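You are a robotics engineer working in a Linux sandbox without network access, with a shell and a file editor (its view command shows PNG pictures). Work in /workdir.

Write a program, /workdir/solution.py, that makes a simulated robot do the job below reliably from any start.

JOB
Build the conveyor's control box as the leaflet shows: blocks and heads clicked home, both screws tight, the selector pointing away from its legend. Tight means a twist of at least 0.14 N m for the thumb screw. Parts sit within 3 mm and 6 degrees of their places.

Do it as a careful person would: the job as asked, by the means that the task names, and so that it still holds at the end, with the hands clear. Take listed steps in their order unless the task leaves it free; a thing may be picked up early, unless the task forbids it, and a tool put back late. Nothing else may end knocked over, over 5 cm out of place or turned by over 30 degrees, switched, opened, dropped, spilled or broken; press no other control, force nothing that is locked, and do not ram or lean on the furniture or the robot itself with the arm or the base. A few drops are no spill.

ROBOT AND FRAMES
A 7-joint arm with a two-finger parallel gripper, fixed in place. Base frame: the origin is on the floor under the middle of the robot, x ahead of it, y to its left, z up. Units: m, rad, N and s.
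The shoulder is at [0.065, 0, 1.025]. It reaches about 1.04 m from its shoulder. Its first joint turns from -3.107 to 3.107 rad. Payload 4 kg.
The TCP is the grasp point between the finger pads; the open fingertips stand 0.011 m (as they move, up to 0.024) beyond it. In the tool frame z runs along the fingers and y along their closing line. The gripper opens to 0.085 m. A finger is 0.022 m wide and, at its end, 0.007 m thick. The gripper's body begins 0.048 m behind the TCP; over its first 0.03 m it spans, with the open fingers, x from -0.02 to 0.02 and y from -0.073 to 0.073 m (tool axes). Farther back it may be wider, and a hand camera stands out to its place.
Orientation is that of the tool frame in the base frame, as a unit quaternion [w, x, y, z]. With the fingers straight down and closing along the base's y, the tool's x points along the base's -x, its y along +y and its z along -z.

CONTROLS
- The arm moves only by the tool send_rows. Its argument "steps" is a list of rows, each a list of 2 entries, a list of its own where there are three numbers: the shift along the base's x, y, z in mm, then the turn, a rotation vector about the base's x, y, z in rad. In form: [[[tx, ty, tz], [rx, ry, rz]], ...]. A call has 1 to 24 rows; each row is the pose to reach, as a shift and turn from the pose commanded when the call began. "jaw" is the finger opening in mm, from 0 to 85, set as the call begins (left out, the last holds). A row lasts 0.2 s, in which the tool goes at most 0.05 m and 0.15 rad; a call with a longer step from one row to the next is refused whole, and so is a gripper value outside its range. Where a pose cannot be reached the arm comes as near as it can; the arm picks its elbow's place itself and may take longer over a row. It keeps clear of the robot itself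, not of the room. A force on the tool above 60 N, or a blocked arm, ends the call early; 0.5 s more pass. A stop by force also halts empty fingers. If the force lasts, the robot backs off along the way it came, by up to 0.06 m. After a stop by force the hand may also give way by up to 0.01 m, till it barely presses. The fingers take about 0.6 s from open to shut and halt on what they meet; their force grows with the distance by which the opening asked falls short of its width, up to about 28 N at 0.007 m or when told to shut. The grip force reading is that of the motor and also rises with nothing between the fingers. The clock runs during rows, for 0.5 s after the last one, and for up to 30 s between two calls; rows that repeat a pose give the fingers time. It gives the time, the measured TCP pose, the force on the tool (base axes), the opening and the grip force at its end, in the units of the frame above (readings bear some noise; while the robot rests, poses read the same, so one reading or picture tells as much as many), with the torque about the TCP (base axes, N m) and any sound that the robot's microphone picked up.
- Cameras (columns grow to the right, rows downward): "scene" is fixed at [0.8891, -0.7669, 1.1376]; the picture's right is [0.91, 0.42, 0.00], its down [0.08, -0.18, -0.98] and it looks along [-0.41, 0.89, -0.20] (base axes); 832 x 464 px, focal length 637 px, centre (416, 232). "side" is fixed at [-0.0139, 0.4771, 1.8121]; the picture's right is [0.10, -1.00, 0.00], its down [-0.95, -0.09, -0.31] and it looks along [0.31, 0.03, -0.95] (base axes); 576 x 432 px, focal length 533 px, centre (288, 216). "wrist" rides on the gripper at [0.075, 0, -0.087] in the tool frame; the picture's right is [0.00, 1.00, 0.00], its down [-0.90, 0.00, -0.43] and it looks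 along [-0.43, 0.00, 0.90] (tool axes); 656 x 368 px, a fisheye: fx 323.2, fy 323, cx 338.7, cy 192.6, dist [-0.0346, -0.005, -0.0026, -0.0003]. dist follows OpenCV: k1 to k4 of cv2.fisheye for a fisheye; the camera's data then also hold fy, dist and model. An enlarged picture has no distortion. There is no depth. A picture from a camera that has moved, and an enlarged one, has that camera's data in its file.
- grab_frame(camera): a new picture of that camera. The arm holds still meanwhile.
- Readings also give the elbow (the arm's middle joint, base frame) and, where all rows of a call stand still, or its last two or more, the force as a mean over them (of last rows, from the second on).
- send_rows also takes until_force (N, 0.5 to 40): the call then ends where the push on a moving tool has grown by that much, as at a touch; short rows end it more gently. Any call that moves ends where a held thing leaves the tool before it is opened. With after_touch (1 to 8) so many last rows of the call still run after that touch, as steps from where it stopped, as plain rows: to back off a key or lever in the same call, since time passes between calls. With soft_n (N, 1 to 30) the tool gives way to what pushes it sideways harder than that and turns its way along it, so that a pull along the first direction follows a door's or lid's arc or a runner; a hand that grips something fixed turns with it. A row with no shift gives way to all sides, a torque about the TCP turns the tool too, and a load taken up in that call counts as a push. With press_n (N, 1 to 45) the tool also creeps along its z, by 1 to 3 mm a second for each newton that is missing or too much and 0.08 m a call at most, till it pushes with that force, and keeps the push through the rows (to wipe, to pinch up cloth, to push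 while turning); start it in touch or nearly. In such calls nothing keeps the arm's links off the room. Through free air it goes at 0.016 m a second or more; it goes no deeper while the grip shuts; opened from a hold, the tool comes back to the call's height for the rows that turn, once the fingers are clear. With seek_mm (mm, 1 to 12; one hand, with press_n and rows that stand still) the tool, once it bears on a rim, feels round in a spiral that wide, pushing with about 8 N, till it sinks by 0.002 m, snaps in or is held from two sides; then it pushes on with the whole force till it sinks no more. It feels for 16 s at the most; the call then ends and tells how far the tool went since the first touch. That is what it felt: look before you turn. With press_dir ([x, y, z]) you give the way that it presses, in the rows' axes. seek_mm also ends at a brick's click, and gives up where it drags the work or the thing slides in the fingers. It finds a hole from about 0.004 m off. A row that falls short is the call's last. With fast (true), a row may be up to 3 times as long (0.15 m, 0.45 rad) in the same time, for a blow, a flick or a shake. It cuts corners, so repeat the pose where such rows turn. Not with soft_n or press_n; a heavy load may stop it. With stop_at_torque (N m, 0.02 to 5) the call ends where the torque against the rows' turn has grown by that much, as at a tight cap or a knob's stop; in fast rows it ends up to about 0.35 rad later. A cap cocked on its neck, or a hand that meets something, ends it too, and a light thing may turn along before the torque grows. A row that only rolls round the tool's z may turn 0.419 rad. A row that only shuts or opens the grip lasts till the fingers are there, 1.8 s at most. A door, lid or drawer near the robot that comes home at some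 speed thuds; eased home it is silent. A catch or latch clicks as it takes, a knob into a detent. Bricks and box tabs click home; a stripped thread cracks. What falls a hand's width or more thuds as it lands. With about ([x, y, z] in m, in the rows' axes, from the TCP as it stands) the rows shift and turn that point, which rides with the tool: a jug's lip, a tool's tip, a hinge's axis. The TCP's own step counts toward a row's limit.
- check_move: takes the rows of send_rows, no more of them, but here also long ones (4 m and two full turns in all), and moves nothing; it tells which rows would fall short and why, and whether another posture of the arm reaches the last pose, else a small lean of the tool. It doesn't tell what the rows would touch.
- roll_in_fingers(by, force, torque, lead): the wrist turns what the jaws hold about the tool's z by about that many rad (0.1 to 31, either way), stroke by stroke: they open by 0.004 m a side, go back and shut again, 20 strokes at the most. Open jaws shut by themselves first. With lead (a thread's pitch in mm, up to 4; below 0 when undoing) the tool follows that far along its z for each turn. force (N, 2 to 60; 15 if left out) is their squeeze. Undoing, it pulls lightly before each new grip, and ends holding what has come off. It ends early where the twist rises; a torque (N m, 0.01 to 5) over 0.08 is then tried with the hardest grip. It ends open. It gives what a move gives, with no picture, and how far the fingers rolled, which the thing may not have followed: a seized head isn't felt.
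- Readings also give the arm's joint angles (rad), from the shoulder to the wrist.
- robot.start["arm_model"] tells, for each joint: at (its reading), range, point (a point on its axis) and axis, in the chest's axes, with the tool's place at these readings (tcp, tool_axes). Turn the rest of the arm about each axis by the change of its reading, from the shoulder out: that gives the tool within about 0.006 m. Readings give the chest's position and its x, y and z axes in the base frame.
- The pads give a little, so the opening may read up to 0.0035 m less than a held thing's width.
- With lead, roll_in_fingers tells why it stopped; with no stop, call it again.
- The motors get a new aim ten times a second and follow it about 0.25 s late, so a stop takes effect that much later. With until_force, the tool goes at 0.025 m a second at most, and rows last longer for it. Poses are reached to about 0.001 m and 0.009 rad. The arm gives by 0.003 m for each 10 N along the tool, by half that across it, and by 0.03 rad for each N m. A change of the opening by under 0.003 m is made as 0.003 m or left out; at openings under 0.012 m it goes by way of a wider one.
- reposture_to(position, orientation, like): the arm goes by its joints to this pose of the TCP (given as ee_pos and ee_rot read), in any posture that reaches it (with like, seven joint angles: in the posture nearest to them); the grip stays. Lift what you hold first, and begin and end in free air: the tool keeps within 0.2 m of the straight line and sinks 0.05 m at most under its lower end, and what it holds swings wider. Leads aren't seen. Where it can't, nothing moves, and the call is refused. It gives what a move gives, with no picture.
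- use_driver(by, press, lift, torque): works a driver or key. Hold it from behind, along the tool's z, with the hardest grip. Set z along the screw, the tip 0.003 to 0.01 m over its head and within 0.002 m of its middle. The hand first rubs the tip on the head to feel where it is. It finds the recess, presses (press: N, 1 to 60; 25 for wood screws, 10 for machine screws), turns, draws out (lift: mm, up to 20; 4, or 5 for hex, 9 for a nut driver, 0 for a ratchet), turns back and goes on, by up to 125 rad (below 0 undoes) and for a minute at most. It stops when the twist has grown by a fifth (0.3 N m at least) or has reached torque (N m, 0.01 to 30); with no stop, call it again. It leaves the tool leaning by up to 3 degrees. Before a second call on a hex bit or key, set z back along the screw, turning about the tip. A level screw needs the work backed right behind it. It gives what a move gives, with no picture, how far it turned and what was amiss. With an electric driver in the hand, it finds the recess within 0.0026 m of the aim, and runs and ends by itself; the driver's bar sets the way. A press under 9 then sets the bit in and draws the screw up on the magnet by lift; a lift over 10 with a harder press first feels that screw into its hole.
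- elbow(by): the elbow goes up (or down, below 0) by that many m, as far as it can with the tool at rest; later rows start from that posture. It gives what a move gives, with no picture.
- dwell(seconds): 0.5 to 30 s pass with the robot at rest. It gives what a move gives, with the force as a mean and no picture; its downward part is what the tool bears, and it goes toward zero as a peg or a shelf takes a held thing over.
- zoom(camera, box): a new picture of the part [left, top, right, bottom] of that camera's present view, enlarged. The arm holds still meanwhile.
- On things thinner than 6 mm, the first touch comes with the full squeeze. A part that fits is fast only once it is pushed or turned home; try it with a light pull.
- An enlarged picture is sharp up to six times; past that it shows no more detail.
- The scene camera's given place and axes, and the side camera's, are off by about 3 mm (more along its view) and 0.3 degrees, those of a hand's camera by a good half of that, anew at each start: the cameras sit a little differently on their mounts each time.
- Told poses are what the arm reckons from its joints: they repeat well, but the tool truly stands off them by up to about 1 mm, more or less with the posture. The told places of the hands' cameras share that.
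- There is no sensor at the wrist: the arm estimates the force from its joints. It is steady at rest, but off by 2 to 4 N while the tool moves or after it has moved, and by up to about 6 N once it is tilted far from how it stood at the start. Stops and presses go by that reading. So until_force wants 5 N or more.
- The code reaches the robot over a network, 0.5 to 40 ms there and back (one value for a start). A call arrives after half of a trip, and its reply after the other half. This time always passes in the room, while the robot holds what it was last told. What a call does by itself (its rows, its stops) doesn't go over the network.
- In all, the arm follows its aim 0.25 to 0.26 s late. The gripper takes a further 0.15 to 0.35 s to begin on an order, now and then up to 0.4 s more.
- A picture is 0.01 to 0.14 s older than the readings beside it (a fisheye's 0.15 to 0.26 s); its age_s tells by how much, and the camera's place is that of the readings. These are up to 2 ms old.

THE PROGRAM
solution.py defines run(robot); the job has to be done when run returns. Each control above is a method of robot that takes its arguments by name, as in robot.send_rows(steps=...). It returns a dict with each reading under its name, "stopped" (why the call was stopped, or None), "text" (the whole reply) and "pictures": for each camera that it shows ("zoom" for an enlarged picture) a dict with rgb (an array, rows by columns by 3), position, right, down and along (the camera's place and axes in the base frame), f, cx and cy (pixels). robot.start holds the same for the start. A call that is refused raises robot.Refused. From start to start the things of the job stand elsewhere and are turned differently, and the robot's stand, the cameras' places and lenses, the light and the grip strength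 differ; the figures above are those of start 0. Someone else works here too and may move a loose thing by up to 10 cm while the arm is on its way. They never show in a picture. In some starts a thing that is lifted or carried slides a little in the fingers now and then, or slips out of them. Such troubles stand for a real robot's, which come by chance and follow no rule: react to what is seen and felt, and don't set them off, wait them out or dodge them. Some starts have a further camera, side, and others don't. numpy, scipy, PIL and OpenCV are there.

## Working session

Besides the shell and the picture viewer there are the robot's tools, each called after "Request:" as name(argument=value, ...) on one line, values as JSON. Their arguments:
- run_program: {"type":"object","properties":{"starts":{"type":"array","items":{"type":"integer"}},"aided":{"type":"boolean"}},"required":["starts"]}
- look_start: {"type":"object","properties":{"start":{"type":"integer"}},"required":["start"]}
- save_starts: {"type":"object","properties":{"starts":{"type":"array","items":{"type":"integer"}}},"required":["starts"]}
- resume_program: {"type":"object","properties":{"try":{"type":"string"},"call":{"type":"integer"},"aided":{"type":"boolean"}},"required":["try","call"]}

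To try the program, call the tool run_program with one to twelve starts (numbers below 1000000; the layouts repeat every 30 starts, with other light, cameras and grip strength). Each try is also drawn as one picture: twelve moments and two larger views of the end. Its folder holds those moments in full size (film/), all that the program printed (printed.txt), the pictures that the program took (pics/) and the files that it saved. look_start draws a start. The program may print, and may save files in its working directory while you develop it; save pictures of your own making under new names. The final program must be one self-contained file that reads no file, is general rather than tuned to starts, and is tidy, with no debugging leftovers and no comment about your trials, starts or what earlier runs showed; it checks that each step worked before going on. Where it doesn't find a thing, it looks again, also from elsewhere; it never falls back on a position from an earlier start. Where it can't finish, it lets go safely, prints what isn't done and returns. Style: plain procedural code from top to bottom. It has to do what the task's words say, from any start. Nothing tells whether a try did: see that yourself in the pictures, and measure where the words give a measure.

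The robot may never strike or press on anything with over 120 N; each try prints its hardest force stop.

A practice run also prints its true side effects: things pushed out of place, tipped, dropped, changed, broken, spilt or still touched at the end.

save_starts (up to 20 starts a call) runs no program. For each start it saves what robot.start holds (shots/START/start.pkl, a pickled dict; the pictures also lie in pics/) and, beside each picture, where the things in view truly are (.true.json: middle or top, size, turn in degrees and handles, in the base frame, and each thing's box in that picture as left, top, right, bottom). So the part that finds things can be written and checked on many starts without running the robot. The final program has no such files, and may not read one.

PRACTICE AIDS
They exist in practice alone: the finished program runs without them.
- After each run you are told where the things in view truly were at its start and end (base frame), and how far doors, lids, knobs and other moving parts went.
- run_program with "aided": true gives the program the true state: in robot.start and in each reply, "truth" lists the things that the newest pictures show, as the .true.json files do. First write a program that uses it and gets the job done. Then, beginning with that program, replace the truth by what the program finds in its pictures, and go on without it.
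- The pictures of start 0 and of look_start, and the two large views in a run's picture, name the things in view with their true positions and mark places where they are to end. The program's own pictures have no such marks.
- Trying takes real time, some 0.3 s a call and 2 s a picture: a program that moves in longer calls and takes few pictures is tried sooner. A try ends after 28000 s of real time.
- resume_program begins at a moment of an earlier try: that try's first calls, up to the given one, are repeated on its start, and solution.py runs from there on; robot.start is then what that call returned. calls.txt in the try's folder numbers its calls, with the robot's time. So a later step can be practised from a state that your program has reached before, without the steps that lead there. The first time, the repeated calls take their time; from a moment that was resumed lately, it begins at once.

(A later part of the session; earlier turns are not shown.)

```bash
cd /workdir; grep -n '' runs/035_start141/trace.txt | sed -n 280,315p | cut -c1-330; cat src/45_move.py 2>/dev/null || ls src
```

```text
280:280 send_rows 8 {'press_dir': [-0.14813916464360125, -0.007725145580901625, -0.9889363528682975], 'press_n': 24} [0.528, 0.0243, 0.7907] [-3.0, -1.4, 24.0] 0.036 [0.164, 0.703, 0.182, 1.775, -0.199, 0.675, 1.737] ['heard: snap'] None
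281:281 send_rows 2 {} [0.528, 0.0243, 0.7907] [-3.0, -1.7, 24.0] 0.036 [0.164, 0.703, 0.182, 1.773, -0.199, 0.675, 1.737] [] None
282:282 send_rows 2 {} [0.528, 0.0243, 0.7907] [0.7, -1.4, 10.2] 0.036 [0.164, 0.703, 0.18, 1.775, -0.197, 0.675, 1.735] [] None
283:283 send_rows 2 {'jaw': 44.0} [0.5281, 0.0243, 0.7907] [-0.7, -0.5, 1.6] 0.0448 [0.162, 0.703, 0.18, 1.773, -0.195, 0.677, 1.733] [] None
284:284 send_rows 6 {} [0.5261, 0.0244, 0.8307] [1.4, -0.4, 0.5] 0.0448 [0.171, 0.627, 0.19, 1.752, -0.169, 0.773, 1.71] [] None
285:285 send_rows 15 {'jaw': 85.0} [0.6128, -0.2673, 0.9398] [-0.1, 0.5, 1.3] 0.0848 [-0.255, 0.799, 0.41, 1.035, -0.272, 1.321, 1.564] [] None
286:286 zoom 0 {'camera': 'wrist', 'box': [195, 0, 449, 254]} None None None None [] None
287:287 send_rows 11 {'jaw': 85.0} [0.5703, -0.3543, 0.9122] [1.4, 0.1, 0.8] 0.0848 [-0.815, 0.991, 0.14, 0.846, -0.641, 1.553, 1.944] [] None
288:288 zoom 0 {'camera': 'wrist', 'box': [213, 10, 460, 257]} None None None None [] None
289:289 send_rows 24 {'jaw': 73.8} [0.6168, -0.2634, 0.8337] [0.8, -0.5, 0.4] 0.0739 [-0.096, 1.011, 0.805, 1.136, -0.698, 1.253, -0.478] [] None
290:290 send_rows 1 {'jaw': 73.8} [0.6168, -0.2634, 0.8336] [0.8, -0.3, 0.6] 0.0739 [-0.096, 1.011, 0.805, 1.136, -0.698, 1.253, -0.476] [] None
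291:291 elbow 0 {'by': 0.3} [0.6172, -0.2636, 0.834] [2.0, -0.9, 0.8] 0.0739 [-0.307, 0.923, 0.298, 1.115, -0.26, 1.138, -0.73] [] None
292:292 zoom 0 {'camera': 'wrist', 'box': [195, 0, 561, 366]} None None None None [] None
293:293 send_rows 3 {} [0.6162, -0.2627, 0.8177] [0.5, -0.7, 0.8] 0.0739 [-0.307, 0.941, 0.295, 1.136, -0.265, 1.101, -0.724] [] None
294:294 send_rows 2 {} [0.6162, -0.2624, 0.8188] [1.6, -0.5, 0.4] 0.0739 [-0.305, 0.939, 0.295, 1.136, -0.265, 1.103, -0.724] [] None
295:295 send_rows 6 {'until_force': 10} [0.6169, -0.2627, 0.7881] [0.0, -0.6, 0.3] 0.0739 [-0.309, 0.981, 0.288, 1.155, -0.276, 1.044, -0.717] [] None
296:296 send_rows 2 {} [0.6171, -0.2634, 0.7884] [0.3, -0.8, 1.8] 0.0739 [-0.312, 0.976, 0.284, 1.164, -0.279, 1.031, -0.712] [] None
297:297 send_rows 2 {} [0.6162, -0.2626, 0.7883] [1.1, -0.2, 0.4] 0.0739 [-0.312, 0.974, 0.284, 1.169, -0.279, 1.03, -0.712] [] None
298:298 send_rows 2 {} [0.6169, -0.2635, 0.7885] [0.0, -1.4, 0.6] 0.0739 [-0.314, 0.983, 0.284, 1.15, -0.278, 1.049, -0.714] [] None
299:299 send_rows 2 {} [0.6163, -0.2626, 0.7883] [0.7, -0.1, 0.9] 0.0739 [-0.314, 0.979, 0.284, 1.155, -0.278, 1.045, -0.712] [] None
300:300 send_rows 2 {'jaw': 0.0} [0.6164, -0.2623, 0.7887] [-0.7, -1.1, 1.9] 0.06 [-0.312, 0.977, 0.284, 1.159, -0.278, 1.042, -0.714] [] None
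301:301 send_rows 5 {} [0.6167, -0.2634, 0.8103] [1.1, -1.4, 2.4] 0.06 [-0.309, 0.948, 0.291, 1.148, -0.269, 1.077, -0.719] [] None
302:302 send_rows 20 {} [0.4463, 0.0984, 0.8645] [3.4, -7.6, 3.1] 0.06 [0.508, 0.459, 0.356, 1.955, -0.225, 0.761, -1.58] [] None
303:303 send_rows 6 {} [0.4447, 0.102, 0.9583] [0.7, -0.6, -3.7] 0.06 [0.553, 0.314, 0.393, 1.801, -0.14, 1.056, -1.649] [] None
304:304 reposture_to 0 {'position': [0.44481460438435727, 0.10223623847934935, 0.9583], 'orientation': [-0.000905441864893298, 0.7187856677757355, -0.6952304068652183, -0.0010125933252582806], 'like': [0.25760215197582553, 0.305597083691843, 0.0, 1.7937811798575427, -0.003093250333643903, 1.041716369511945, -1.7935241170991745]}
305:305 send_rows 6 {} [0.4448, 0.0953, 0.8638] [-0.3, -11.0, 2.6] 0.0589 [0.264, 0.447, 0.024, 1.948, -0.005, 0.745, -1.782] [] None
306:306 send_rows 24 {} [0.4387, 0.1225, 0.8597] [0.6, -1.5, 2.0] 0.0 [0.26, 0.459, -0.066, 1.948, 0.042, 0.731, -1.567] [] stopped in row 6: the held thing left the tool; the commanded pose is now the measured one
307:307 send_rows 2 {} [0.4387, 0.1227, 0.8598] [0.6, -1.7, 1.8] 0.0 [0.26, 0.459, -0.066, 1.948, 0.042, 0.731, -1.567] [] None
308:308 send_rows 2 {'jaw': 8.0} [0.4387, 0.1227, 0.8597] [0.6, -1.5, 1.7] 0.008 [0.26, 0.459, -0.066, 1.948, 0.042, 0.731, -1.567] [] None
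309:309 send_rows 6 {} [0.4388, 0.1229, 0.9046] [1.8, -0.6, 0.7] 0.008 [0.258, 0.38, -0.068, 1.887, 0.031, 0.869, -1.557] [] None
310:310 send_rows 2 {'jaw': 30.0} [0.4387, 0.1228, 0.9044] [1.6, -0.9, 0.8] 0.0301 [0.258, 0.382, -0.068, 1.887, 0.031, 0.869, -1.557] [] None
311:311 send_rows 4 {} [0.4384, 0.1226, 0.9414] [1.0, -0.3, 0.0] 0.0301 [0.258, 0.325, -0.066, 1.829, 0.024, 0.983, -1.552] [] None
312:312 send_rows 8 {'jaw': 85.0} [0.4797, 0.1075, 0.9376] [0.4, -0.6, 2.1] 0.0851 [0.284, 0.267, -0.019, 1.965, 0.127, 0.67, -1.627] [] None
313:313 zoom 0 {'camera': 'wrist', 'box': [207, 0, 500, 292]} None None None None [] None
314:314 send_rows 11 {'jaw': 85.0} [0.5809, 0.0978, 0.9337] [1.8, -1.0, 1.6] 0.0851 [0.098, 0.878, -0.082, 0.918, -0.038, 1.676, -1.227] [] None
315:315 zoom 0 {'camera': 'wrist', 'box': [197, 0, 482, 285]} None None None None [] None


# ---------------------------------------------------------------- moving among the things

SPARE = 8 * MM  # The hand's body and camera keep this much more distance than its fingers.


def things_but(*skip):
    return [thing for thing in state['things'] if not any(thing is other for other in skip)]


def large_ones(things):
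    return [thing for thing in things if is_large(thing['kind'])]


def cloud_of(things):
    """Points on the surfaces of some things, but for those that are likely mere reflections."""
    return np.vstack([np.zeros((0, 3))] + [carry(thing['T'], SHAPES[thing['kind']]['cloud'])
                                           for thing in things if not thing.get('doubtful')])


def screens_of(things, point):
    """The solids and poses of the things that may stand in front of a point."""
    return [(SHAPES[thing['kind']]['solids'], thing['T']) for thing in things
            if length(middle_of(thing) - point) < SHAPES[thing['kind']]['radius'] + 0.14]


def bottom_of(kind, T):
    return carry(T, SHAPES[kind]['corners'])[:, 2].min()


def hand_bottom(T, opening):
    """The height of the hand's lowest point."""
    corners = np.vstack([solid['corners'] for solid in hand_solids(round(opening, 3))])
    return min(carry(T, corners)[:, 2].min(), carry(T, REST_CORNERS)[:, 2].min() - SPARE)


def hand_room(T, opening, cloud):
    """The distance from the hand to the nearest of some points, up to 0.03."""
    local = carry(inverse(T), cloud)
    local = local[(length(local[:, :2]) < 0.14) & (local[:, 2] < 0.055)]
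    near = local[(np.abs(local[:, 0]) < 0.05) & (local[:, 2] > -0.13)]
    return min(distance(hand_solids(round(opening, 3)), near).min(initial=0.03),
               distance(HAND_REST, local[local[:, 2] < -0.04]).min(initial=1) - SPARE)


def thing_room(kind, T, cloud):
    """The distance from a thing to the nearest of some points, up to 0.03."""
    model, local = SHAPES[kind], carry(inverse(T), cloud)
    near = local[length(local - model['middle']) < model['radius'] + 0.03]
    return distance(model['solids'], near).min(initial=0.03)


def passes(T, opening, cloud, floor):
    """Whether the hand, and what it holds, is well clear of the things and above a height."""
    held = state['held']
    if held and (bottom_of(held['kind'], T @ held['H']) < floor
                 or thing_room(held['kind'], T @ held['H'], cloud) < 0.01):
        return False
    return hand_bottom(T, opening) > floor and hand_room(T, opening, cloud) > 0.01


def go(legs, opening):
    """Follows curves at their paces, then brings the elbow back up if it has sagged."""
    path = [T for curve, step in legs for T in paced(curve, step) + [curve(1)]]
    move(path, 0, **({} if opening is None else {'jaw': opening / MM}))
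    if abs(joints()[2]) > 0.6:
        note('elbow', np.array(joints()), state['reading']['elbow'])  #dev
        call('elbow', by=0.3)


def travel(goal, opening=None):
    """Goes up as far as the things on the way demand, across and down to a pose."""
    start, cloud, width = tool(), cloud_of(state['things']), max(gap(), opening or 0)
    curve, height = sweep(start, goal), state['z']
    floor = state['z'] + (0.07 if (apart(start, goal) > (0.03, 0.4)).any() else 0)

    def lifted(s):
        T = curve(s)
        return drawn_in(shifted(T, Z * max(0, height - T[2, 3])), 0.726)

    def piece(first, last):
        return lambda s: lifted(first + s * (last - first))
    for s in np.linspace(0, 1, 2 * len(paced(curve)) + 1):
        while height < state['z'] + 0.4 and not passes(lifted(s), width, cloud, floor):
            height += 0.005
    cuts = np.linspace(0, 1, 2 + int(length(lean_of(goal) - lean_of(start)) / 0.65))
    stages = [[(piece(first, last), 0.04)] for first, last in zip(cuts, cuts[1:])]
    stages[0].insert(0, (straight(start, lifted(0)), 0.025))
    stages[-1].append((straight(lifted(1), goal), 0.025))
    for legs in stages:
        go(legs, opening)
    if (apart(tool(), goal) > (0.004, 0.04)).any() or joints()[5] < 0 or abs(joints()[4]) > 2:
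        note('travel fell short', apart(tool(), goal), joints())  #dev
        rise(max(height - state['z'], 0.22))
        reposture(drawn_in(shifted(goal, Z * max(0, tool()[2, 3] - goal[2, 3]))))
        move(paced(straight(tool(), goal), 0.025))
    if (apart(tool(), goal) > (0.004, 0.04)).any():
        raise Mishap('the arm fell short of its goal')
```

```bash
cd /workdir; cp solution.py /tmp/dev_035.py; cat > solution.py <<'EOF'
def run(robot):
    robot.grab_frame(camera='scene')
    robot.grab_frame(camera='wrist')
    robot.zoom(camera='scene', box=[250, 150, 700, 420])
EOF
ls runs/035_start141 | head -20; sed -n 299,304p runs/035_start141/calls.txt | cut -c1-200; cat src/70_work.py
```

```text
calls.txt
checkpoints.pkl
film
film.png
kept.pkl
log.txt
pics
printed.txt
solution.py
trace.txt
299 642.0 s send_rows
300 643.8 s send_rows
301 645.3 s send_rows
302 650.1 s send_rows
303 651.8 s send_rows
304 653.5 s reposture_to


# ---------------------------------------------------------------- picking and setting down

def set_jaw(opening):
    call('send_rows', steps=[STILL] * 2, jaw=min(opening / MM, 85))


def holding():
    held = state['held']
    return (held and gap() > MM
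            and -4.5 * MM < gap() - held['width'] < 3 * MM + held.get('slack', 0))


def check_grip():
    if not holding():
        raise Mishap(f"the {state['held']['kind']} is not in the fingers")


def look_again(thing, views):
    """A thing's pose after a last look from where the hand stands; it must not have been moved."""
    kind, middle = thing['kind'], middle_of(thing)
    screens = screens_of(large_ones(things_but(thing)), middle)
    view = close_up(middle + CUBE * 0.8 * SHAPES[kind]['radius'])
    T, share = fit(kind, thing['T'], [view], LYING * (1, 1, 0.2, 0.2, 0.2, 1), 1.5 * MM, screens)
    note('before grip', (T - thing['T'])[:3, 3] * 1000, round(share, 2))  #dev
    most = 2.5 * MM * (1 + state['vary']), 0.1
    if share < 0.45 * thing['share'] or (apart(T, thing['T']) > most).any():
        raise Mishap(f'the {kind} has been moved')
    give = UPRIGHT if is_level(T) else FREE / 20
    return fit(kind, thing['T'], views + [view], give, MM, screens)[0]


def feel_down(kind, T, width):
    """Lets the fingertips down beside a thin plate till they touch what it lies on."""
    G = tool()
    set_jaw(width + 0.007)
    depths = np.arange(1, 4 if is_propped(kind, T) else 9) * MM
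    follow([shifted(G, -Z * depth) for depth in depths], 1, until_force=5)
    reply = state['reading']  #dev
    note('table touch', (hand_bottom(tool(), gap()) - np.array([T[2, 3], state['z']])) * 1000, reply['ft_force'], bool(reply['stopped']), len(depths))  #dev


def reach_in(G):
    """Brings the open fingers, along their own length, round what they are to grip."""
    settle(G @ pose(p=-Z * 0.03), MM)
    move(paced(straight(tool(), G), 0.01), until_force=10)
    settle(G)


def grip(thing, way, views):
    """Shuts the fingers on a thing with the planned grasp."""
    kind = thing['kind']
    travel(thing['T'] @ inverse(way['H']) @ pose(p=-Z * APPROACH), way['opening'])
    T = look_again(thing, views)
    G = T @ inverse(way['H'])  #dev
    reach_in(T @ inverse(way['H']))
    if kind.endswith('plate'):
        feel_down(kind, T, way['width'] + way.get('slack', 0))
    set_jaw(0)
    H = inverse(tool()) @ T
    at = carry(H, way['at'])
    H = shifted(turned_about(H, turn(swing(H[:3, :3] @ way['line'], Y)), at), -Y * at[1])
    state['held'] = dict(way, kind=kind, H=H, clear=True)
    if kind != 'base':
        state['things'] = things_but(thing)
    note('gripped', round(gap() * 1000, 1), state['reading']['grasp_force'], state['reading']['ft_force'], (tool() - G)[:3, 3] * 1000)  #dev
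    check_grip()


def go_up(height):
    move(paced(straight(tool(), drawn_in(shifted(tool(), Z * height), 0.726)), 0.01))


def held_view(*points):
    """An enlarged picture of the held part and of some further points."""
    held = state['held']
    check_grip()
    corners = carry(tool() @ held['H'], SHAPES[held['kind']]['corners'] * 1.3)
    view = close_up(np.vstack((corners,) + points))  #dev
    keep('held', (view, held, state['base']))  #dev
    return view  #dev
    return close_up(np.vstack((corners,) + points))


def measure_held(view):
    """Sees how the held part sits in the fingers; returns how well that fits. One picture tells
    little about depth, so the part counts as slid deeper only where that fits clearly better."""
    held, hand = state['held'], view['tool']
    kind, T = held['kind'], hand @ held['H']
    down = unit(hand[:3, :3].T @ -Z * (1, 0, 1))
    axes = hand[:3, :3] @ np.stack([np.cross(Y, down), Y, down], 1)
    pivot = carry(hand, Z * (tip_depth(held['width']) - 0.006))
    spin = 0.3 if kind == 'selector head' else 0.01

    def best_from(shifts, tips, give, reach):
        return best_fit(
            fit(kind, shifted(turned_about(T, turn(axes[:, 1] * tip), pivot), axes @ shift * MM),
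                [view], np.r_[give, 0.01, 0.3, spin], reach, axes=axes)
            for shift, tip in product(shifts, np.array(tips) * MM / SHAPES[kind]['radius']))
    seen, share = best_from(product((-1.3, 0, 1.3), (-0.8, 0.8), [0]), [0],
                            (2 * MM, MM, (0.1 if 'block' in kind else 0.5) * MM), MM)
    first = share  #dev
    if share < SURE:
        slid, slid_share = best_from(product([0], (-0.7, 0.7), range(-3, 13, 3)), (-4, 0, 4),
                                     ((0.15 if 'block' in kind else 1) * MM, MM, 0.01), 1.5 * MM)
        if slid_share > share + max(0.04, 0.15 - 25 * apart(slid, T)[0]):
            seen, share = slid, slid_share
    H = inverse(hand) @ seen  #dev
    state['last'] = np.r_[(carry(H, SHAPES[kind]['middle']) - carry(held['H'], SHAPES[kind]['middle'])) * 1000, np.degrees(turn_of(H[:3, :3] @ held['H'][:3, :3].T)), share, first]  #dev
    note('in hand', state['last'][:3].round(1), state['last'][3:6].round(1), round(share, 2), round(first, 2))  #dev
    if share > FAIR:
        held['H'] = inverse(hand) @ seen
    return share


def measure_base(view):
    """Brings the base's pose up to date from one picture."""
    base, held = state['base'], state['held']
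    screens = [(SHAPES[held['kind']]['solids'], view['tool'] @ held['H'])] if held else []
    give = np.array([0.5 * MM, 0.5 * MM, 0.02 * MM, 0.0001, 0.0001, 0.007])
    fits = [fit('base', base['T'], [view], give, reach * MM, screens) for reach in (1.2, 4)]
    if best_fit(fits)[1] < 0.55:
        shifts = np.array(list(product((-2, 0, 2), (-3, -1.5, 0, 1.5, 3), [0]))) * MM
        fits += [fit('base', base['T'] @ pose(p=shift), [view], give, 1.2 * MM, screens)
                 for shift in shifts]
    T, share = best_fit(fits)
    note('base', (inverse(base['T']) @ T)[:2, 3] * 1000, np.degrees(turn_of(T[:3, :3] @ base['T'][:3, :3].T))[2].round(2), round(share, 2), len(fits))  #dev
    if share < 0.38:
        raise Mishap('the base has been moved')
    base['T'] = T


def let_go():
    """Takes the load off, opens the fingers and draws them back; returns the thing let go."""
    load = call('send_rows', steps=[STILL] * 2)['ft_force'][2]
    if load > 4:
        follow([shifted(tool(), Z * (min(load, 30) - 2) * 0.33 * MM)], 1)
    thing = dict(kind=state['held']['kind'], T=tool() @ state['held']['H'], score=np.inf)
    set_jaw(gap() + 0.008)
    state['held'] = None
    follow(paced(straight(tool(), drawn_in(tool() @ pose(p=-Z * APPROACH), 0.726)), 0.012), 1)
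    return thing


def fallen(thing):
    """A thing that was let go, where it is likely to have come to rest."""
    kind, T = thing['kind'], thing['T']
    if kind == 'cover':
        T = toppled(kind, T, min(rolled_over(T), key=lambda rest: apart(rest, T)[1])[:3, :3])
    elif angle_between(T[:3, 2], Z) < 0.6:
        T = levelled(kind, T)
    below = cloud_of(large_ones(state['things']))
    while bottom_of(kind, T) > state['z'] + MM and thing_room(kind, T, below) > 0:
        T = shifted(T, -Z * MM)
    return dict(thing, T=shifted(T, Z * max(0, state['z'] - bottom_of(kind, T))))


def lower(goal, start):
    """Goes down to a pose from a height above it, and a little farther, till something touches;
    returns how far above the pose that is."""
    settle(shifted(goal, Z * start))
    follow([shifted(goal, Z * height) for height in np.arange(start - 2 * MM, -5 * MM, -2 * MM)],
           until_force=6)
    note('touch', (tool() - goal)[:3, 3] * 1000, state['reading']['ft_force'])  #dev
    check_grip()
    return tool()[2, 3] - goal[2, 3]


def set_down(place):
    """Sets the held part on the table."""
    held = state['held']
    travel(shifted(place @ inverse(held['H']), Z * 0.02))
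    measure_held(held_view())
    G = place @ inverse(held['H'])
    G = shifted(G, Z * max(0, state['z'] - hand_bottom(G, held['width'])))
    lower(G, 6 * MM)
    state['things'].append(fallen(let_go()))


def put_aside():
    """Sets the held part down wherever there is room for it."""
    held, cloud = state['held'], cloud_of(state['things'])
    kind, T = held['kind'], tool() @ held['H']
    way = next(ways_by_table(kind, T, cloud, [held], 0.03), None)
    set_down(way['place'] if way else laid(kind, T[:3, :3], free_spots(kind, T, cloud)[0]))


def pulled(T, x, shift):
    """Where the base ends when its point at x is pulled: sideways it turns about a point beyond
    its middle."""
    lever = x + 0.084 ** 2 / x
    along, across = T[:3, :2].T @ shift
    turned = turned_about(T, turn(Z * across / lever), carry(T, X * (x - lever)))
    return shifted(turned, T[:3, 0] * along)


def bring_base_near():
    """Slides the base nearer, end by end, till the hand can stand upright over both posts."""
    base, posts = state['base'], np.outer(POSTS, X) * MM
    for _ in range(5):
        if span_of(carry(base['T'], posts)).max() < 0.7:
            return
        views, cloud = inspect(base), cloud_of(things_but(base))
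        T, whole = base['T'], cloud_of(state['things'])
        end = max(posts, key=lambda post: span_of(carry(T, post)))
        pull = outward(carry(T, end)) * (0.692 - span_of(carry(T, end)))
        options = [option for option in grasp_options('base', T) if option['at'] @ end > 0]
        for option, yaw in product(options, (0, -0.3, 0.3, -0.6, 0.6)):
            goal = pulled(T, option['at'][0], turn(Z * yaw) @ pull / np.cos(yaw))
            if (can_take(option, T, whole) and thing_room('base', goal, cloud) > 0
                    and can_put(option, goal, cloud, 0)):
                break
        else:
            break
        grip(base, option, views)
        drag = straight(tool(), goal @ inverse(state['held']['H']))
        move(paced(drag, 0.004, 0.03), until_force=30)
        base['T'] = levelled('base', let_go()['T'])
        locate_base()
    raise Mishap('the base is out of reach')


# ---------------------------------------------------------------- mounting

HOVER = 0.012
PITCH = 0.8 * MM
SCREW_TRAVEL = 5 * MM


def entry_of(kind):
    """How far above its seat a part first meets the box."""
    return dict(block=5, cover=50, screw=8, plate=4.3, head=13)[kind.split()[-1]] * MM


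def snaps_home(kind):
    return kind.endswith(('block', 'head'))


def aim(seat):
    """Holds the part over its seat and measures both. Returns the tool pose that seats it, or
    None if the pictures disagree or the part has slid so that the hand no longer fits there."""
    held, base = state['held'], state['base']
    height = Z * (entry_of(held['kind']) + HOVER)
    if held['kind'] == 'cover':
        aside = base['T'][:3, 1] * -np.sign(base['T'][:3, 1] @ outward(base['T'][:3, 3])) * 0.08
        travel(drawn_in(shifted(base['T'] @ seat @ inverse(held['H']), height + aside)))
        measure_base(close_up(carry(base['T'], SHAPES['base']['corners'])))
    for _ in range(3):
        over = shifted(base['T'] @ seat @ inverse(held['H']), height)
        travel(over)
        view = held_view(carry(base['T'] @ seat, CUBE * (0.055, 0.05, 0)))
        plain = measure_held(view) > 0.5 - 0.17 * state['vary']
        if held['kind'] != 'cover':
            measure_base(view)
        goal = base['T'] @ seat @ inverse(held['H'])
        if plain and (apart(shifted(goal, height), over) < (3 * MM, 0.04)).all():
            return goal
        release = shifted(base['T'] @ seat, Z * 4 * MM * (not snaps_home(held['kind'])))
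        if not can_put(held, release, cloud_of(state['things']), 0.02):
            break
    return None


def press(force, **options):
    """Pushes down. The arm bends outward under a load, so a hard push is aimed a little inward."""
    check_grip()
    way = unit(-Z - outward(tool()[:3, 3]) * 0.15 * (force > 10 and not options))
    call('send_rows', steps=[STILL] * 8, press_dir=way.tolist(), press_n=force, **options)


def push_home(goal):
    """Lowers the held part on its seat and presses it; returns whether it seems to be home."""
    kind, snaps = state['held']['kind'], state['snaps']

    def height():
        return tool()[2, 3] - goal[2, 3]

    def home():
        note('pressed', '{}', (tool() - goal)[:3, 3] * 1000, state['reading']['ft_force'], state['snaps'] - snaps) if pressed[0] else None  #dev
        pressed[0] = 1  #dev
        if snaps_home(kind):
            return state['snaps'] > snaps
        return height() < max(2.6 * MM, touch - 0.65 * entry_of(kind))
    pressed = [0]  #dev
    touch, force = lower(goal, entry_of(kind) + 3 * MM), 24 if snaps_home(kind) else 8
    if home():
        return True
    press(force)
    if home():
        return True
    if kind.endswith('head') and height() < 6.5 * MM:
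        press(32)
    else:
        press(force, seek_mm=2)
    return home()


def press_again(kind, seat):
    """Grips a block in its pocket and presses it down, since it may have left its catch."""
    base, cloud = state['base'], cloud_of(state['things'])
    T = base['T'] @ pose(p=seat)
    way = next((option for option in grasp_options(kind, T) if can_take(option, T, cloud)), None)
    if not way:
        raise Mishap(f'the {kind} cannot be grasped')
    hold = pose(p=seat) @ inverse(way['H'])
    travel(base['T'] @ hold @ pose(p=-Z * APPROACH), way['opening'])
    measure_base(close_up(carry(base['T'], seat + CUBE * (0.055, 0.05, 0))))
    reach_in(base['T'] @ hold)
    set_jaw(0)
    state['held'] = dict(way, kind='base', H=inverse(hold))
    press(24)
    note('pressed again', (tool() - base['T'] @ hold)[:3, 3] * 1000, state['reading']['ft_force'], state['snaps'])  #dev
    let_go()


def is_seated(thing, seat):
    """Whether a part that merely rests on its seat lies there."""
    T, model = shifted(inverse(state['base']['T']) @ thing['T'], -seat), SHAPES[thing['kind']]
    lifts = (carry(T, model['corners']) - model['corners'])[:, 2]
    note('seated?', desc(T), 'rise %.1f %.1f' % (lifts.min() * 1000, lifts.max() * 1000))  #dev
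    return (not snaps_home(thing['kind']) and np.abs(lifts).max() < 2.2 * MM
            and np.ptp(lifts) < 2.6 * MM and length(T[:2, 3]) < 2.5 * MM
            and (not model['turns'] or angle_between(T[:3, 0], X) < 0.07))


def seen_at(kind, seat):
    """A part that should be on its seat, as one picture from where the hand stands shows it."""
    base = state['base']
    view = close_up(carry(base['T'], seat + CUBE * (0.055, 0.05, 0)))
    keep('seat', (view, kind, seat, base))  #dev
    measure_base(view)
    play, shifts = 0.1 * MM, [(0, 0, up) for up in (0, 3, 6)]
    if kind.endswith('plate'):
        play, shifts = 2 * MM, shifts + list(product((-2.5, 2.5), (-2.5, 2.5), [2]))
    give = np.array([play, play, 0.01, 0.02, 0.02, 0.1])
    starts = [base['T'] @ pose(p=seat + np.array(shift) * MM) for shift in shifts]
    screens = [(SHAPES['base']['solids'], base['T'])]
    T, share = best_fit(fit(kind, start, [view], give, 1.5 * MM, screens) for start in starts)
    note('seen at', desc(shifted(inverse(base['T']) @ T, -seat)), round(share, 2))  #dev
    return dict(kind=kind, T=T, share=share, score=np.inf)


def mount(seat):
    """Puts the held part on its seat and lets go; returns whether it is known to be there."""
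    kind = state['held']['kind']
    for _ in range(3):
        goal = aim(seat)
        if goal is None:
            break
        if push_home(goal):
            thing = let_go()
            if snaps_home(kind):
                return True
            state['things'].append(thing)
            if kind != 'cover':
                thing.update(seen_at(kind, seat[:3, 3]))
                least = GOOD if kind.endswith('plate') else FAIR
                if thing['share'] > least and is_seated(thing, seat[:3, 3]):
                    state['things'] = things_but(thing)
                    return True
            return False
        go_up(entry_of(kind) + HOVER)
    put_aside()
    return False


def tighten(seat):
    """Turns a thumb screw down, stroke by stroke, till it takes the twist that is asked."""
    base, stroke = state['base'], 3.0
    lead = PITCH * stroke / (2 * np.pi)

    def at_head(roll):
        height = 17 * MM + tip_depth(0.018) - state['sunk']
        return tool_pose(carry(base['T'], seat) + Z * height, np.zeros(3), roll)

    def go_to_head(roll):
        travel(shifted(at_head(roll), Z * 0.035), 0.03)
        measure_base(close_up(carry(base['T'], seat + CUBE * (0.06, 0.05, 0))))
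        settle(shifted(at_head(roll), Z * 0.02), MM)
        move(paced(straight(tool(), at_head(roll)), 0.01), until_force=10)
    if state['sunk'] < SCREW_TRAVEL - 1.8 * lead:
        go_to_head(stroke / 2)
        while state['sunk'] < SCREW_TRAVEL - 1.8 * lead - 0.2 * MM:
            back = stroke / 2 - roll_of(tool())
            rows = [[[0, 0, 0], [0, 0, s * back]] for s in np.linspace(0, 1, 11)]
            call('send_rows', steps=rows, jaw=30)
            settle(at_head(stroke / 2), 0.7 * MM)
            rows = [[[0, 0, -s * lead / MM], [0, 0, -s * stroke]] for s in np.linspace(0, 1, 13)]
            call('send_rows', steps=rows, jaw=0, stop_at_torque=0.45)
            note('stroke', round(gap() * 1000, 1), (tool() - at_head(0))[:3, 3] * 1000, state['reading']['stopped'])  #dev
            if abs(gap() - 0.0185) > 3 * MM:
                raise Mishap('the screw is not in the fingers')
            state['sunk'] += lead
        set_jaw(0.03)
        go_up(0.03)
    for _ in range(6):
        go_to_head(0)
        settle(at_head(0))
        reply = call('roll_in_fingers', by=9, lead=PITCH / MM, torque=0.18, force=28)
        note('rolled', [line for line in reply['text'].splitlines() if 'rolled' in line], reply['stopped'])  #dev
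        set_jaw(0.03)
        go_up(APPROACH)
        screw = seen_at('screw', seat - Z * SCREW_TRAVEL)
        proud = (inverse(base['T']) @ screw['T'])[2, 3] - seat[2] + SCREW_TRAVEL
        if 'rose to the torque' in (reply['stopped'] or '') and proud < 2.5 * MM:
            return
    raise Mishap('the screw does not get tight')
```

Request:
resume_program(try="035_start141", call=302)

```text
start 141: the program ran to its end; ended at 650 s after 3 calls; force stops 0; side effects: station cover is still touched; picture: runs/036_start141/film.png
truly, at the start (base frame, m): control box base middle [0.525, 0.104, 0.771], turned -88.0 degrees; control box cover middle [0.619, -0.273, 0.769], turned -76.0 degrees; green legend plate middle [0.494, 0.286, 0.742], turned -176.0 degrees; white legend plate middle [0.68, 0.364, 0.745], turned 141.0 degrees; yellow legend plate middle [0.28, 0.431, 0.742], turned -51.0 degrees; green contact block middle [0.319, 0.248, 0.756], turned -156.0 degrees; lamp block middle [0.389, 0.186, 0.756], turned 67.0 degrees; green contact block middle [0.308, 0.182, 0.756], turned 29.0 degrees; green contact block middle [0.355, 0.135, 0.756], turned -93.0 degrees; red contact block middle [0.488, 0.362, 0.756], turned -128.0 degrees; red contact block middle [0.537, 0.505, 0.756], turned -175.0 degrees; terminal block middle [0.359, 0.538, 0.754], turned 148.0 degrees; thumb screw middle [0.563, -0.118, 0.754], turned 28.0 degrees; thumb screw middle [0.446, 0.091, 0.754], turned -45.0 degrees; green button head middle [0.432, 0.028, 0.754], turned -99.0 degrees; selector head middle [0.288, -0.226, 0.761], turned -23.0 degrees
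truly, at the end (base frame, m): control box base middle [0.475, 0.299, 0.771], turned -101.0 degrees; control box cover middle [0.447, 0.078, 0.827], turned -90.0 degrees; green legend plate middle [0.487, 0.463, 0.742], turned 169.0 degrees; white legend plate middle [0.68, 0.364, 0.745], turned 141.0 degrees; yellow legend plate middle [0.28, 0.431, 0.742], turned -51.0 degrees; green contact block middle [0.486, 0.357, 0.769], turned -101.0 degrees; lamp block middle [0.482, 0.335, 0.769], turned 78.0 degrees; green contact block middle [0.472, 0.288, 0.769], turned 79.0 degrees; green contact block middle [0.477, 0.31, 0.769], turned -101.0 degrees; red contact block middle [0.467, 0.262, 0.769], turned -101.0 degrees; red contact block middle [0.463, 0.241, 0.769], turned -101.0 degrees; terminal block middle [0.459, 0.22, 0.766], turned 79.0 degrees; thumb screw middle [0.563, -0.118, 0.754], turned 28.0 degrees; thumb screw middle [0.442, 0.093, 0.75], turned 57.0 degrees; green button head middle [0.432, 0.028, 0.754], turned -99.0 degrees; selector head middle [0.288, -0.226, 0.761], turned -23.0 degrees
```

```bash
cd /workdir; cp /tmp/final_035.py solution.py; ls runs/036_start141/pics
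```

```text
341_scene.json
341_scene.png
342_wrist.json
342_wrist.png
343_zoom.json
343_zoom.png
```

View /workdir/runs/036_start141/film.png

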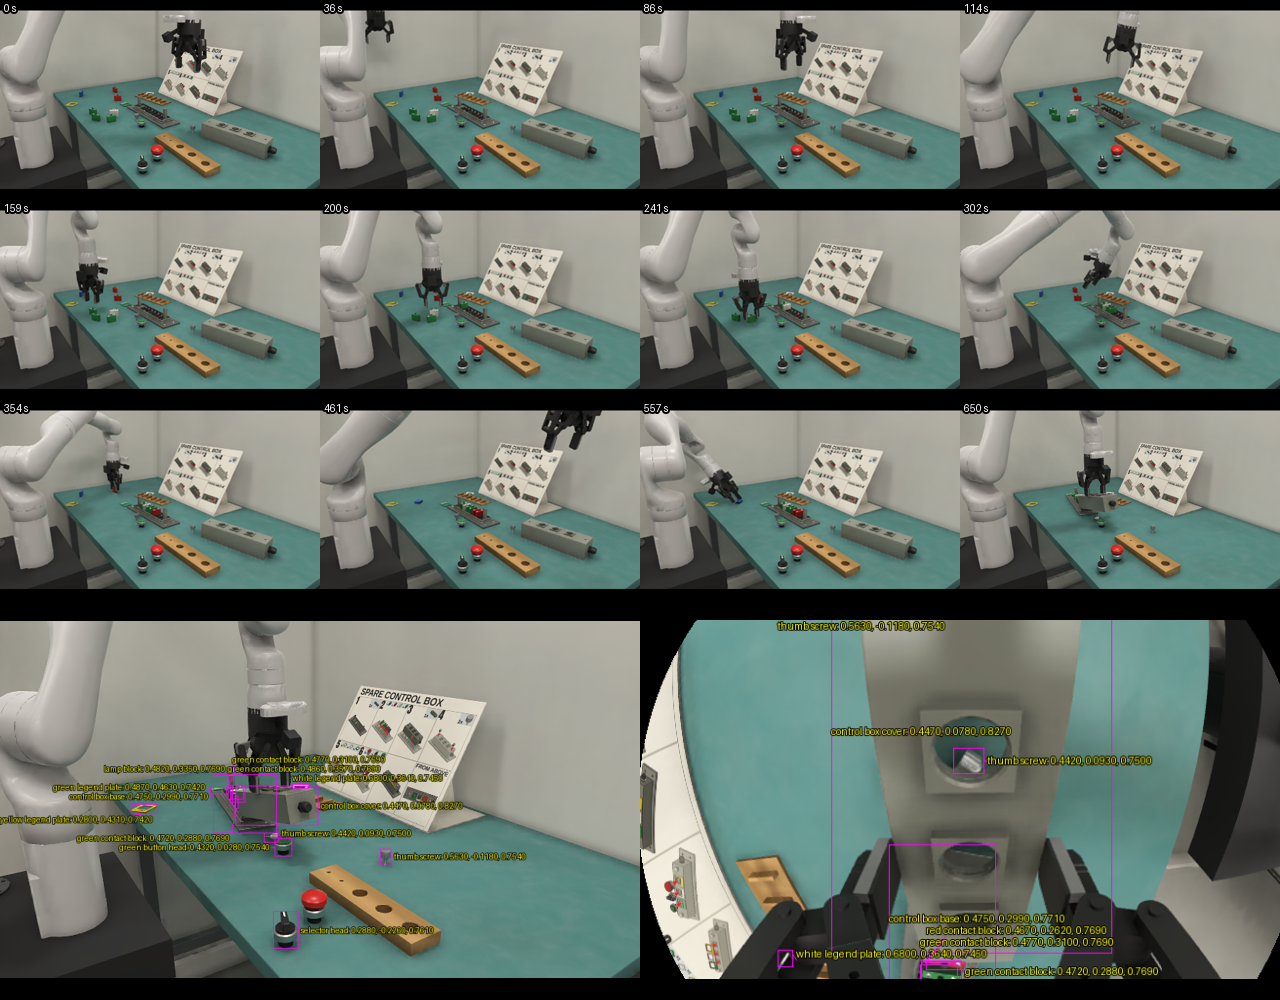

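View /workdir/runs/036_start141/pics/343_zoom.png

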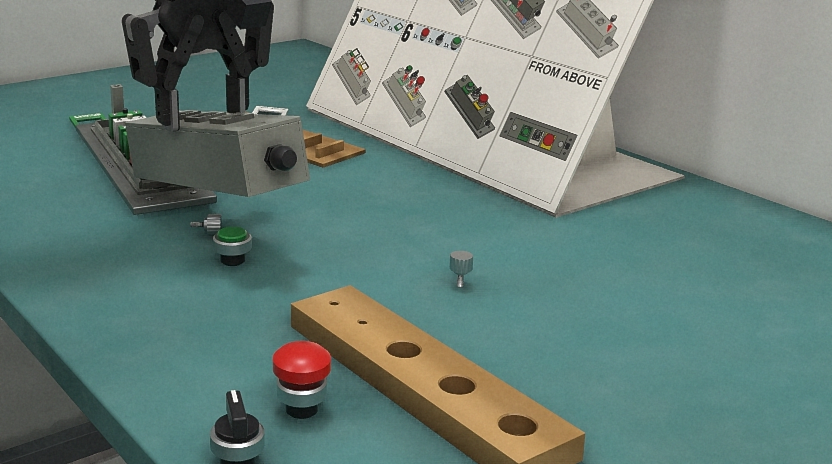

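```bash
cd /workdir; cat src/80_run.py; cat src/40_arm.py
```

```text
# ---------------------------------------------------------------- the job

STEPS = ([(kind, (x, 0, 12.5)) for x, kind in POCKETS] + [('cover', (0, 0, 12.1))]
         + [('screw', (x, 0, 58)) for x in POSTS]
         + [(plate, (x, 0, 66)) for x, plate, _ in BOSSES]
         + [(head, (x, 0, 57)) for x, _, head in BOSSES])


def candidates(kind, alike):
    """The listed things of a kind, first those in the way at the box, then the surest, and if asked
    also those that look like it."""
    def suits(thing):
        return thing['kind'] == kind or alike and not (
            is_large(kind) or is_large(thing['kind']) or 'share' in thing
            or set(SHAPES[kind]['colours']).isdisjoint(SHAPES[thing['kind']]['colours']))

    def rank(thing):
        room = thing_room('base', state['base']['T'], cloud_of([thing]))
        return thing['kind'] != kind, room, -thing['score']
    return sorted(filter(suits, state['things']), key=rank)


def is_missing(kind):
    listed = [thing for thing in candidates(kind, False) if not thing.get('doubtful')]
    return len(listed) < state['left'][kind]


def find(kind, seat):
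    """A part of this kind, looked at closely, and its pictures. One that is missing is looked for
    first, since it may be in the way."""
    for where in ('list', 'table', 'box', 'last'):
        if where in ('table', 'last'):
            locate_base()
            survey(state['base'])
        elif where == 'box' and GREY in SHAPES[kind]['colours'] and not is_large(kind):
            look_on_box(kind, seat)
        for thing in candidates(kind, where != 'list'):
            if where == 'list' and is_missing(kind):
                break
            try:
                views = inspect(thing)
            except Mishap:
                note('find: not there', thing['kind'])  #dev
                continue
            if thing['kind'] == kind and (where == 'last' or not is_missing(kind)):
                return thing, views
    raise Mishap(f'no {kind} is to be seen')


def fetch_and_mount(kind, seat):
    """Brings a part to its seat, setting it down on the way if it needs another grasp."""
    bring_base_near()
    for _ in range(6):
        thing, views = find(kind, seat)
        if is_seated(thing, seat):
            state['things'] = things_but(thing)
            return
        way = plan(kind, thing['T'], seat, cloud_of(things_but(thing)))
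        way = way or awkward_grasp(thing)
        note('plan', round(way['cost'], 2), 'width %.0f/%.0f' % (way['width'] * 1000, way['opening'] * 1000), 'lean', length(lean_of(thing['T'] @ inverse(way['H']))).round(2), 'roll', roll_of(thing['T'] @ inverse(way['H'])).round(2), 'place' in way and desc(way['place']))  #dev
        grip(thing, way, views)
        go_up(0.02)
        if 'place' in way:
            set_down(way['place'])
        elif 'seat' not in way:
            put_aside()
        elif mount(way['seat']):
            return
    raise Mishap(f'the {kind} does not go on its seat')


def free_hand():
    """Sets down what the hand still holds, lists what it has lost, and takes the hand up."""
    if holding() and state['held']['kind'] != 'base':
        try:
            put_aside()
        except Mishap:
            if holding():
                follow(paced(straight(tool(), shifted(tool(), -Z * 0.2)), 0.005), until_force=6)
    if state['held']:
        thing = let_go()
        if thing['kind'] != 'base':
            state['things'].append(fallen(thing))
    if gap() < 0.027:
        set_jaw(0.03)
    rise(0.2)


def persist(step, *arguments):
    """Does a step, again after each mishap; returns whether it got done. A part that was heard
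    to snap home is done with, whatever came after."""
    snaps = state['snaps']
    for attempt in range(8):
        state['vary'] = 0.5 * min(attempt, 2)
        try:
            if state['snaps'] > snaps:
                if state['held']:
                    let_go()
                return True
            if attempt:
                free_hand()
            if attempt and state['calibrated']:
                locate_base()
            if attempt in (3, 5) and state['calibrated']:
                survey(state['base'])
            step(*arguments)
            return True
        except (Mishap, ValueError) as mishap:
            print(f'Trying again: {mishap}')
            note('MISHAP', mishap)  #dev
            if isinstance(mishap, ValueError): import traceback; note(traceback.format_exc())  #dev
    return False


def first_look():
    """The table, roughly, as the fixed camera and the hand's show it; None if they never do."""
    for _ in range(3):
        table = find_table([view_of(call('grab_frame', camera=name)['pictures'][name])
                            for name in ('scene', 'wrist')])
        if table:
            return table
    return None


def get_ready():
    if RESUME: return  #dev
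    survey()
    calibrate()


def take_step(kind, seat):
    """Mounts one part and makes it one with the base; returns whether that worked."""
    checkpoint(len(state.get('mounted', [])), kind)  #dev
    pops = state['pops']
    if not persist(fetch_and_mount, kind, seat):
        return False
    if kind == 'screw':
        state['sunk'] = 0
        if not persist(tighten, seat):
            return False
        seat = seat - Z * SCREW_TRAVEL
    add_to_base(kind, seat)
    state['left'][kind] -= 1
    if kind.endswith('block') and state['pops'] > pops:
        return all(persist(press_again, block, np.r_[x * MM, seat[1:]])
                   for x, block in POCKETS if -1 < seat[0] / MM - x < 30)
    return kind != 'cover' or persist(locate_base)


def run(robot):
    if RESUME: robot.start['pictures'] = robot.grab_frame(camera='wrist')['pictures']  #dev
    lens = view_of(robot.start['pictures']['wrist'])
    state.update(robot=robot, reading=robot.start, aim=None, snaps=0, pops=0, held=None, lens=lens,
                 z=0.74, base={}, things=[], calibrated=False, mount_error=np.eye(4),
                 left={kind: SHAPES[kind]['count'] for kind, _ in STEPS})
    state.update(mount=inverse(tool()) @ lens['told'], table=first_look())
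    if not state['table']:
        print('Nothing is done: the table is not to be seen.')
        return
    steps = list(STEPS)
    if RESUME: steps = steps[resumed():]  #dev
    if persist(get_ready):
        while steps and take_step(steps[0][0], np.array(steps[0][1]) * MM):
            del steps[0]
    checkpoint(len(STEPS) - len(steps), 'end')  #dev
    state['calibrated'] = False
    persist(free_hand)
    print('Not done: ' + ', '.join(kind for kind, _ in steps) if steps else 'The box is built.')

# ---------------------------------------------------------------- the arm

STILL = [[0, 0, 0], [0, 0, 0]]


class Mishap(Exception):
    """A step went otherwise than planned and has to be begun again."""


def call(control, **arguments):
    """Uses one of the robot's controls and keeps its readings."""
    try:
        reply = getattr(state['robot'], control)(**arguments)
    except state['robot'].Refused as refusal:
        raise Mishap(f'{control} was refused: {refusal}')
    trace(control, arguments, reply)  #dev
    if 'ee_pos' in reply:
        state.update(reading=reply, aim=None)
    heard = ' '.join(line for line in reply['text'].splitlines() if line.startswith('heard'))
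    state['snaps'] += 'snap' in heard
    state['pops'] += 'pop' in heard
    return reply


def tool():
    w, x, y, z = state['reading']['ee_rot']
    return pose(Rotation.from_quat([x, y, z, w]).as_matrix(), state['reading']['ee_pos'])


def gap():
    return state['reading']['finger_gap']


def joints():
    return state['reading']['joint angles']


def wrist_of(T):
    return T[:3, 3] - HAND_LENGTH * T[:3, 2]


def lean_of(T):
    return swing(-Z, T[:3, 2])


def roll_of(T):
    """The last joint's angle, roughly; it is zero with the camera facing away from the robot."""
    level = turn(-lean_of(T)) @ T[:3, 0]
    return wrap(np.arctan2(level[1], level[0]) - bearing(wrist_of(T)))


def tool_pose(position, lean, roll):
    wrist = position + HAND_LENGTH * turn(lean) @ Z
    return pose(turn(lean) @ turn(Z * (bearing(wrist) + roll + np.pi)) @ DOWN, position)


def posture(T):
    """Joint angles for a tool pose with the elbow above the line from shoulder to wrist."""
    arm, heading = wrist_of(T) - SHOULDER, bearing(wrist_of(T))
    span = np.clip(length(arm), 0.2, UPPER_ARM + FOREARM - 1e-4)
    bend = np.arccos((span ** 2 - UPPER_ARM ** 2 - FOREARM ** 2) / (2 * UPPER_ARM * FOREARM))
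    lift = angle_between(Z, arm) - np.arcsin(FOREARM * np.sin(bend) / span)
    local = (turn(Z * heading) @ turn(Y * (lift + bend))).T @ T[:3, :3]
    spin, nod = np.arctan2(local[1, 2], local[0, 2]), angle_between(Z, local[:, 2])
    last = (turn(Z * spin) @ turn(Y * nod)).T @ local[:, 0]
    return np.array([heading, lift, 0, bend, -spin, nod, np.arctan2(last[1], -last[0])])


def overhang(T):
    """How far the hand stands out over the table's far edge and left end, where the walls are."""
    table, half = state['table']
    beyond = carry(inverse(table) @ T, HAND_CORNERS)[:, :2].max(0) - half - 0.005
    return table[:3, :2] @ np.maximum(beyond, 0)


def reachable(T, span=0.722):
    """Whether the arm reaches a pose with the elbow up, the wrist bent down, no joint at an end
    and the hand off the walls."""
    if not 0.27 < length(wrist_of(T) - SHOULDER) < span or span_of(wrist_of(T)) < 0.14:
        return False
    roll, (spin, nod, last) = roll_of(T), posture(T)[4:]
    return (nod < 1.97 and np.sin(nod) * np.cos(spin) > 0.15
            and max(abs(roll), abs(roll + wrap(last - roll))) < 2.95 and not overhang(T).any())


def drawn_in(T, span=0.722):
    """The pose moved level as far as it takes to come within reach and off the walls."""
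    wrist = wrist_of(T)
    most = np.sqrt(max(span ** 2 - (wrist[2] - SHOULDER[2]) ** 2, 0.01))
    T = shifted(T, -outward(wrist) * max(0, span_of(wrist) - most))
    return shifted(T, -overhang(T))


def follow(path, rest=0, **options):
    """Sends poses as rows, with some rows at rest at the end; returns the last reply. The rows
    count from between the last aim and the measured pose, which takes out half of its error."""
    path = list(path) + [path[-1]] * rest
    origin = tool() if state['aim'] is None else straight(state['aim'], tool())(0.5)
    for first in range(0, len(path), 24):
        rows = [[((T[:3, 3] - origin[:3, 3]) / MM).tolist(),
                 turn_of(T[:3, :3] @ origin[:3, :3].T).tolist()] for T in path[first:first + 24]]
        reply = call('send_rows', steps=rows, **options)
        if reply['stopped']:
            return reply
        origin = path[first:first + 24][-1]
    if (apart(origin, tool()) < (2 * MM, 0.02)).all():
        state['aim'] = origin
    return reply


def paced(curve, step=0.04, angle=0.13):
    """Poses along curve(0..1), one for each row, with a gentle start and end."""
    fine = np.linspace(0, 1, 25)
    poses = [curve(s) for s in fine]
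    cost = [max(length(b[:3, 3] - a[:3, 3]) / step,
                length(turn_of(b[:3, :3] @ a[:3, :3].T)) / angle, 1e-6)
            for a, b in zip(poses, poses[1:])]
    gone = np.r_[0, np.cumsum(cost)]
    rows = np.ones(int(np.ceil(gone[-1] + (gone[-1] > 0.5))))
    rows[[0, -1]] = 0.5
    return [curve(s) for s in np.interp(np.cumsum(rows) / rows.sum() * gone[-1], gone, fine)]


def straight(a, b):
    rotation = turn_of(b[:3, :3] @ a[:3, :3].T)
    return lambda s: pose(turn(rotation * s) @ a[:3, :3], a[:3, 3] + s * (b[:3, 3] - a[:3, 3]))


def sweep(a, b):
    """A line between two poses that skirts the robot and keeps the last joint inside its range."""
    rolls = np.array([roll_of(a), roll_of(b)])
    if abs(rolls[0]) > 2.6 and rolls[0] * joints()[6] < 0:
        rolls[0] -= 2 * np.pi * np.sign(rolls[0])
    leans = [turn(-Z * bearing(T[:3, 3])) @ lean_of(T) for T in (a, b)]
    points = np.array([a[:3, 3], b[:3, 3]])
    least = min(span_of(points).min(), 0.4)

    def curve(s):
        point, lean, roll = (one + s * (two - one) for one, two in (points, leans, rolls))
        return tool_pose(point + outward(point) * max(0, least - span_of(point)),
                         turn(Z * bearing(point)) @ lean, roll)
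    return curve


def apart(a, b):
    """The distance and the angle between two poses."""
    return np.array([length(a[:3, 3] - b[:3, 3]), length(turn_of(a[:3, :3] @ b[:3, :3].T))])


def move(path, rest=1, **options):
    """Follows poses through free air."""
    reply = follow(path, rest, **options)
    if reply['stopped']:
        raise Mishap(reply['stopped'])


def settle(T, tolerance=0.45 * MM):
    """Goes the short way to a pose, and again till the readings agree with it."""
    for _ in range(4):
        if (apart(tool(), T) < (tolerance, 0.008)).all():
            break
        move(paced(straight(tool(), T), 0.02, 0.08))


def rise(height):
    """Goes straight up, as far as the arm reaches, till the TCP is that high over the table."""
    top = drawn_in(shifted(tool(), Z * max(0, state['z'] + height - tool()[2, 3])))
    follow(paced(straight(tool(), top), 0.025), 1)


def reposture(T):
    x, y, z, w = Rotation.from_matrix(T[:3, :3]).as_quat().tolist()
    call('reposture_to', position=T[:3, 3].tolist(), orientation=[w, x, y, z],
         like=posture(T).tolist())


def aimed(eye, target, side):
    """The tool pose that has the camera at eye, the target clear of the fingers and y near side."""
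    sight = unit(target - eye)
    y = unit(side - (side @ sight) * sight)
    R = np.stack([np.cross(y, sight), y, sight], 1) @ turn(Y * 0.27)
    return pose(R, eye - R @ state['mount'][:3, 3])


def hand_view(picture):
    view = view_of(picture)
    view.update(camera=view['told'] @ state['mount_error'], tool=tool(), gap=gap())
    return view


def glance():
    return hand_view(call('grab_frame', camera='wrist')['pictures']['wrist'])


def close_up(points):
    """An enlarged picture of the part of the hand camera's view that holds the points."""
    lens = dict(state['lens'], camera=tool() @ state['mount'] @ state['mount_error'])
    pixels, size = project(lens, points), np.array(lens['rgb'].shape[1::-1])
    half = np.clip(np.ptp(pixels, axis=0).max() / 2, 60, size.min() / 2 - 1)
    middle = np.clip((pixels.min(0) + pixels.max(0)) / 2, half, size - half)
    corners = np.r_[middle - half, middle + half].astype(int).tolist()
    return hand_view(call('zoom', camera='wrist', box=corners)['pictures']['zoom'])
```

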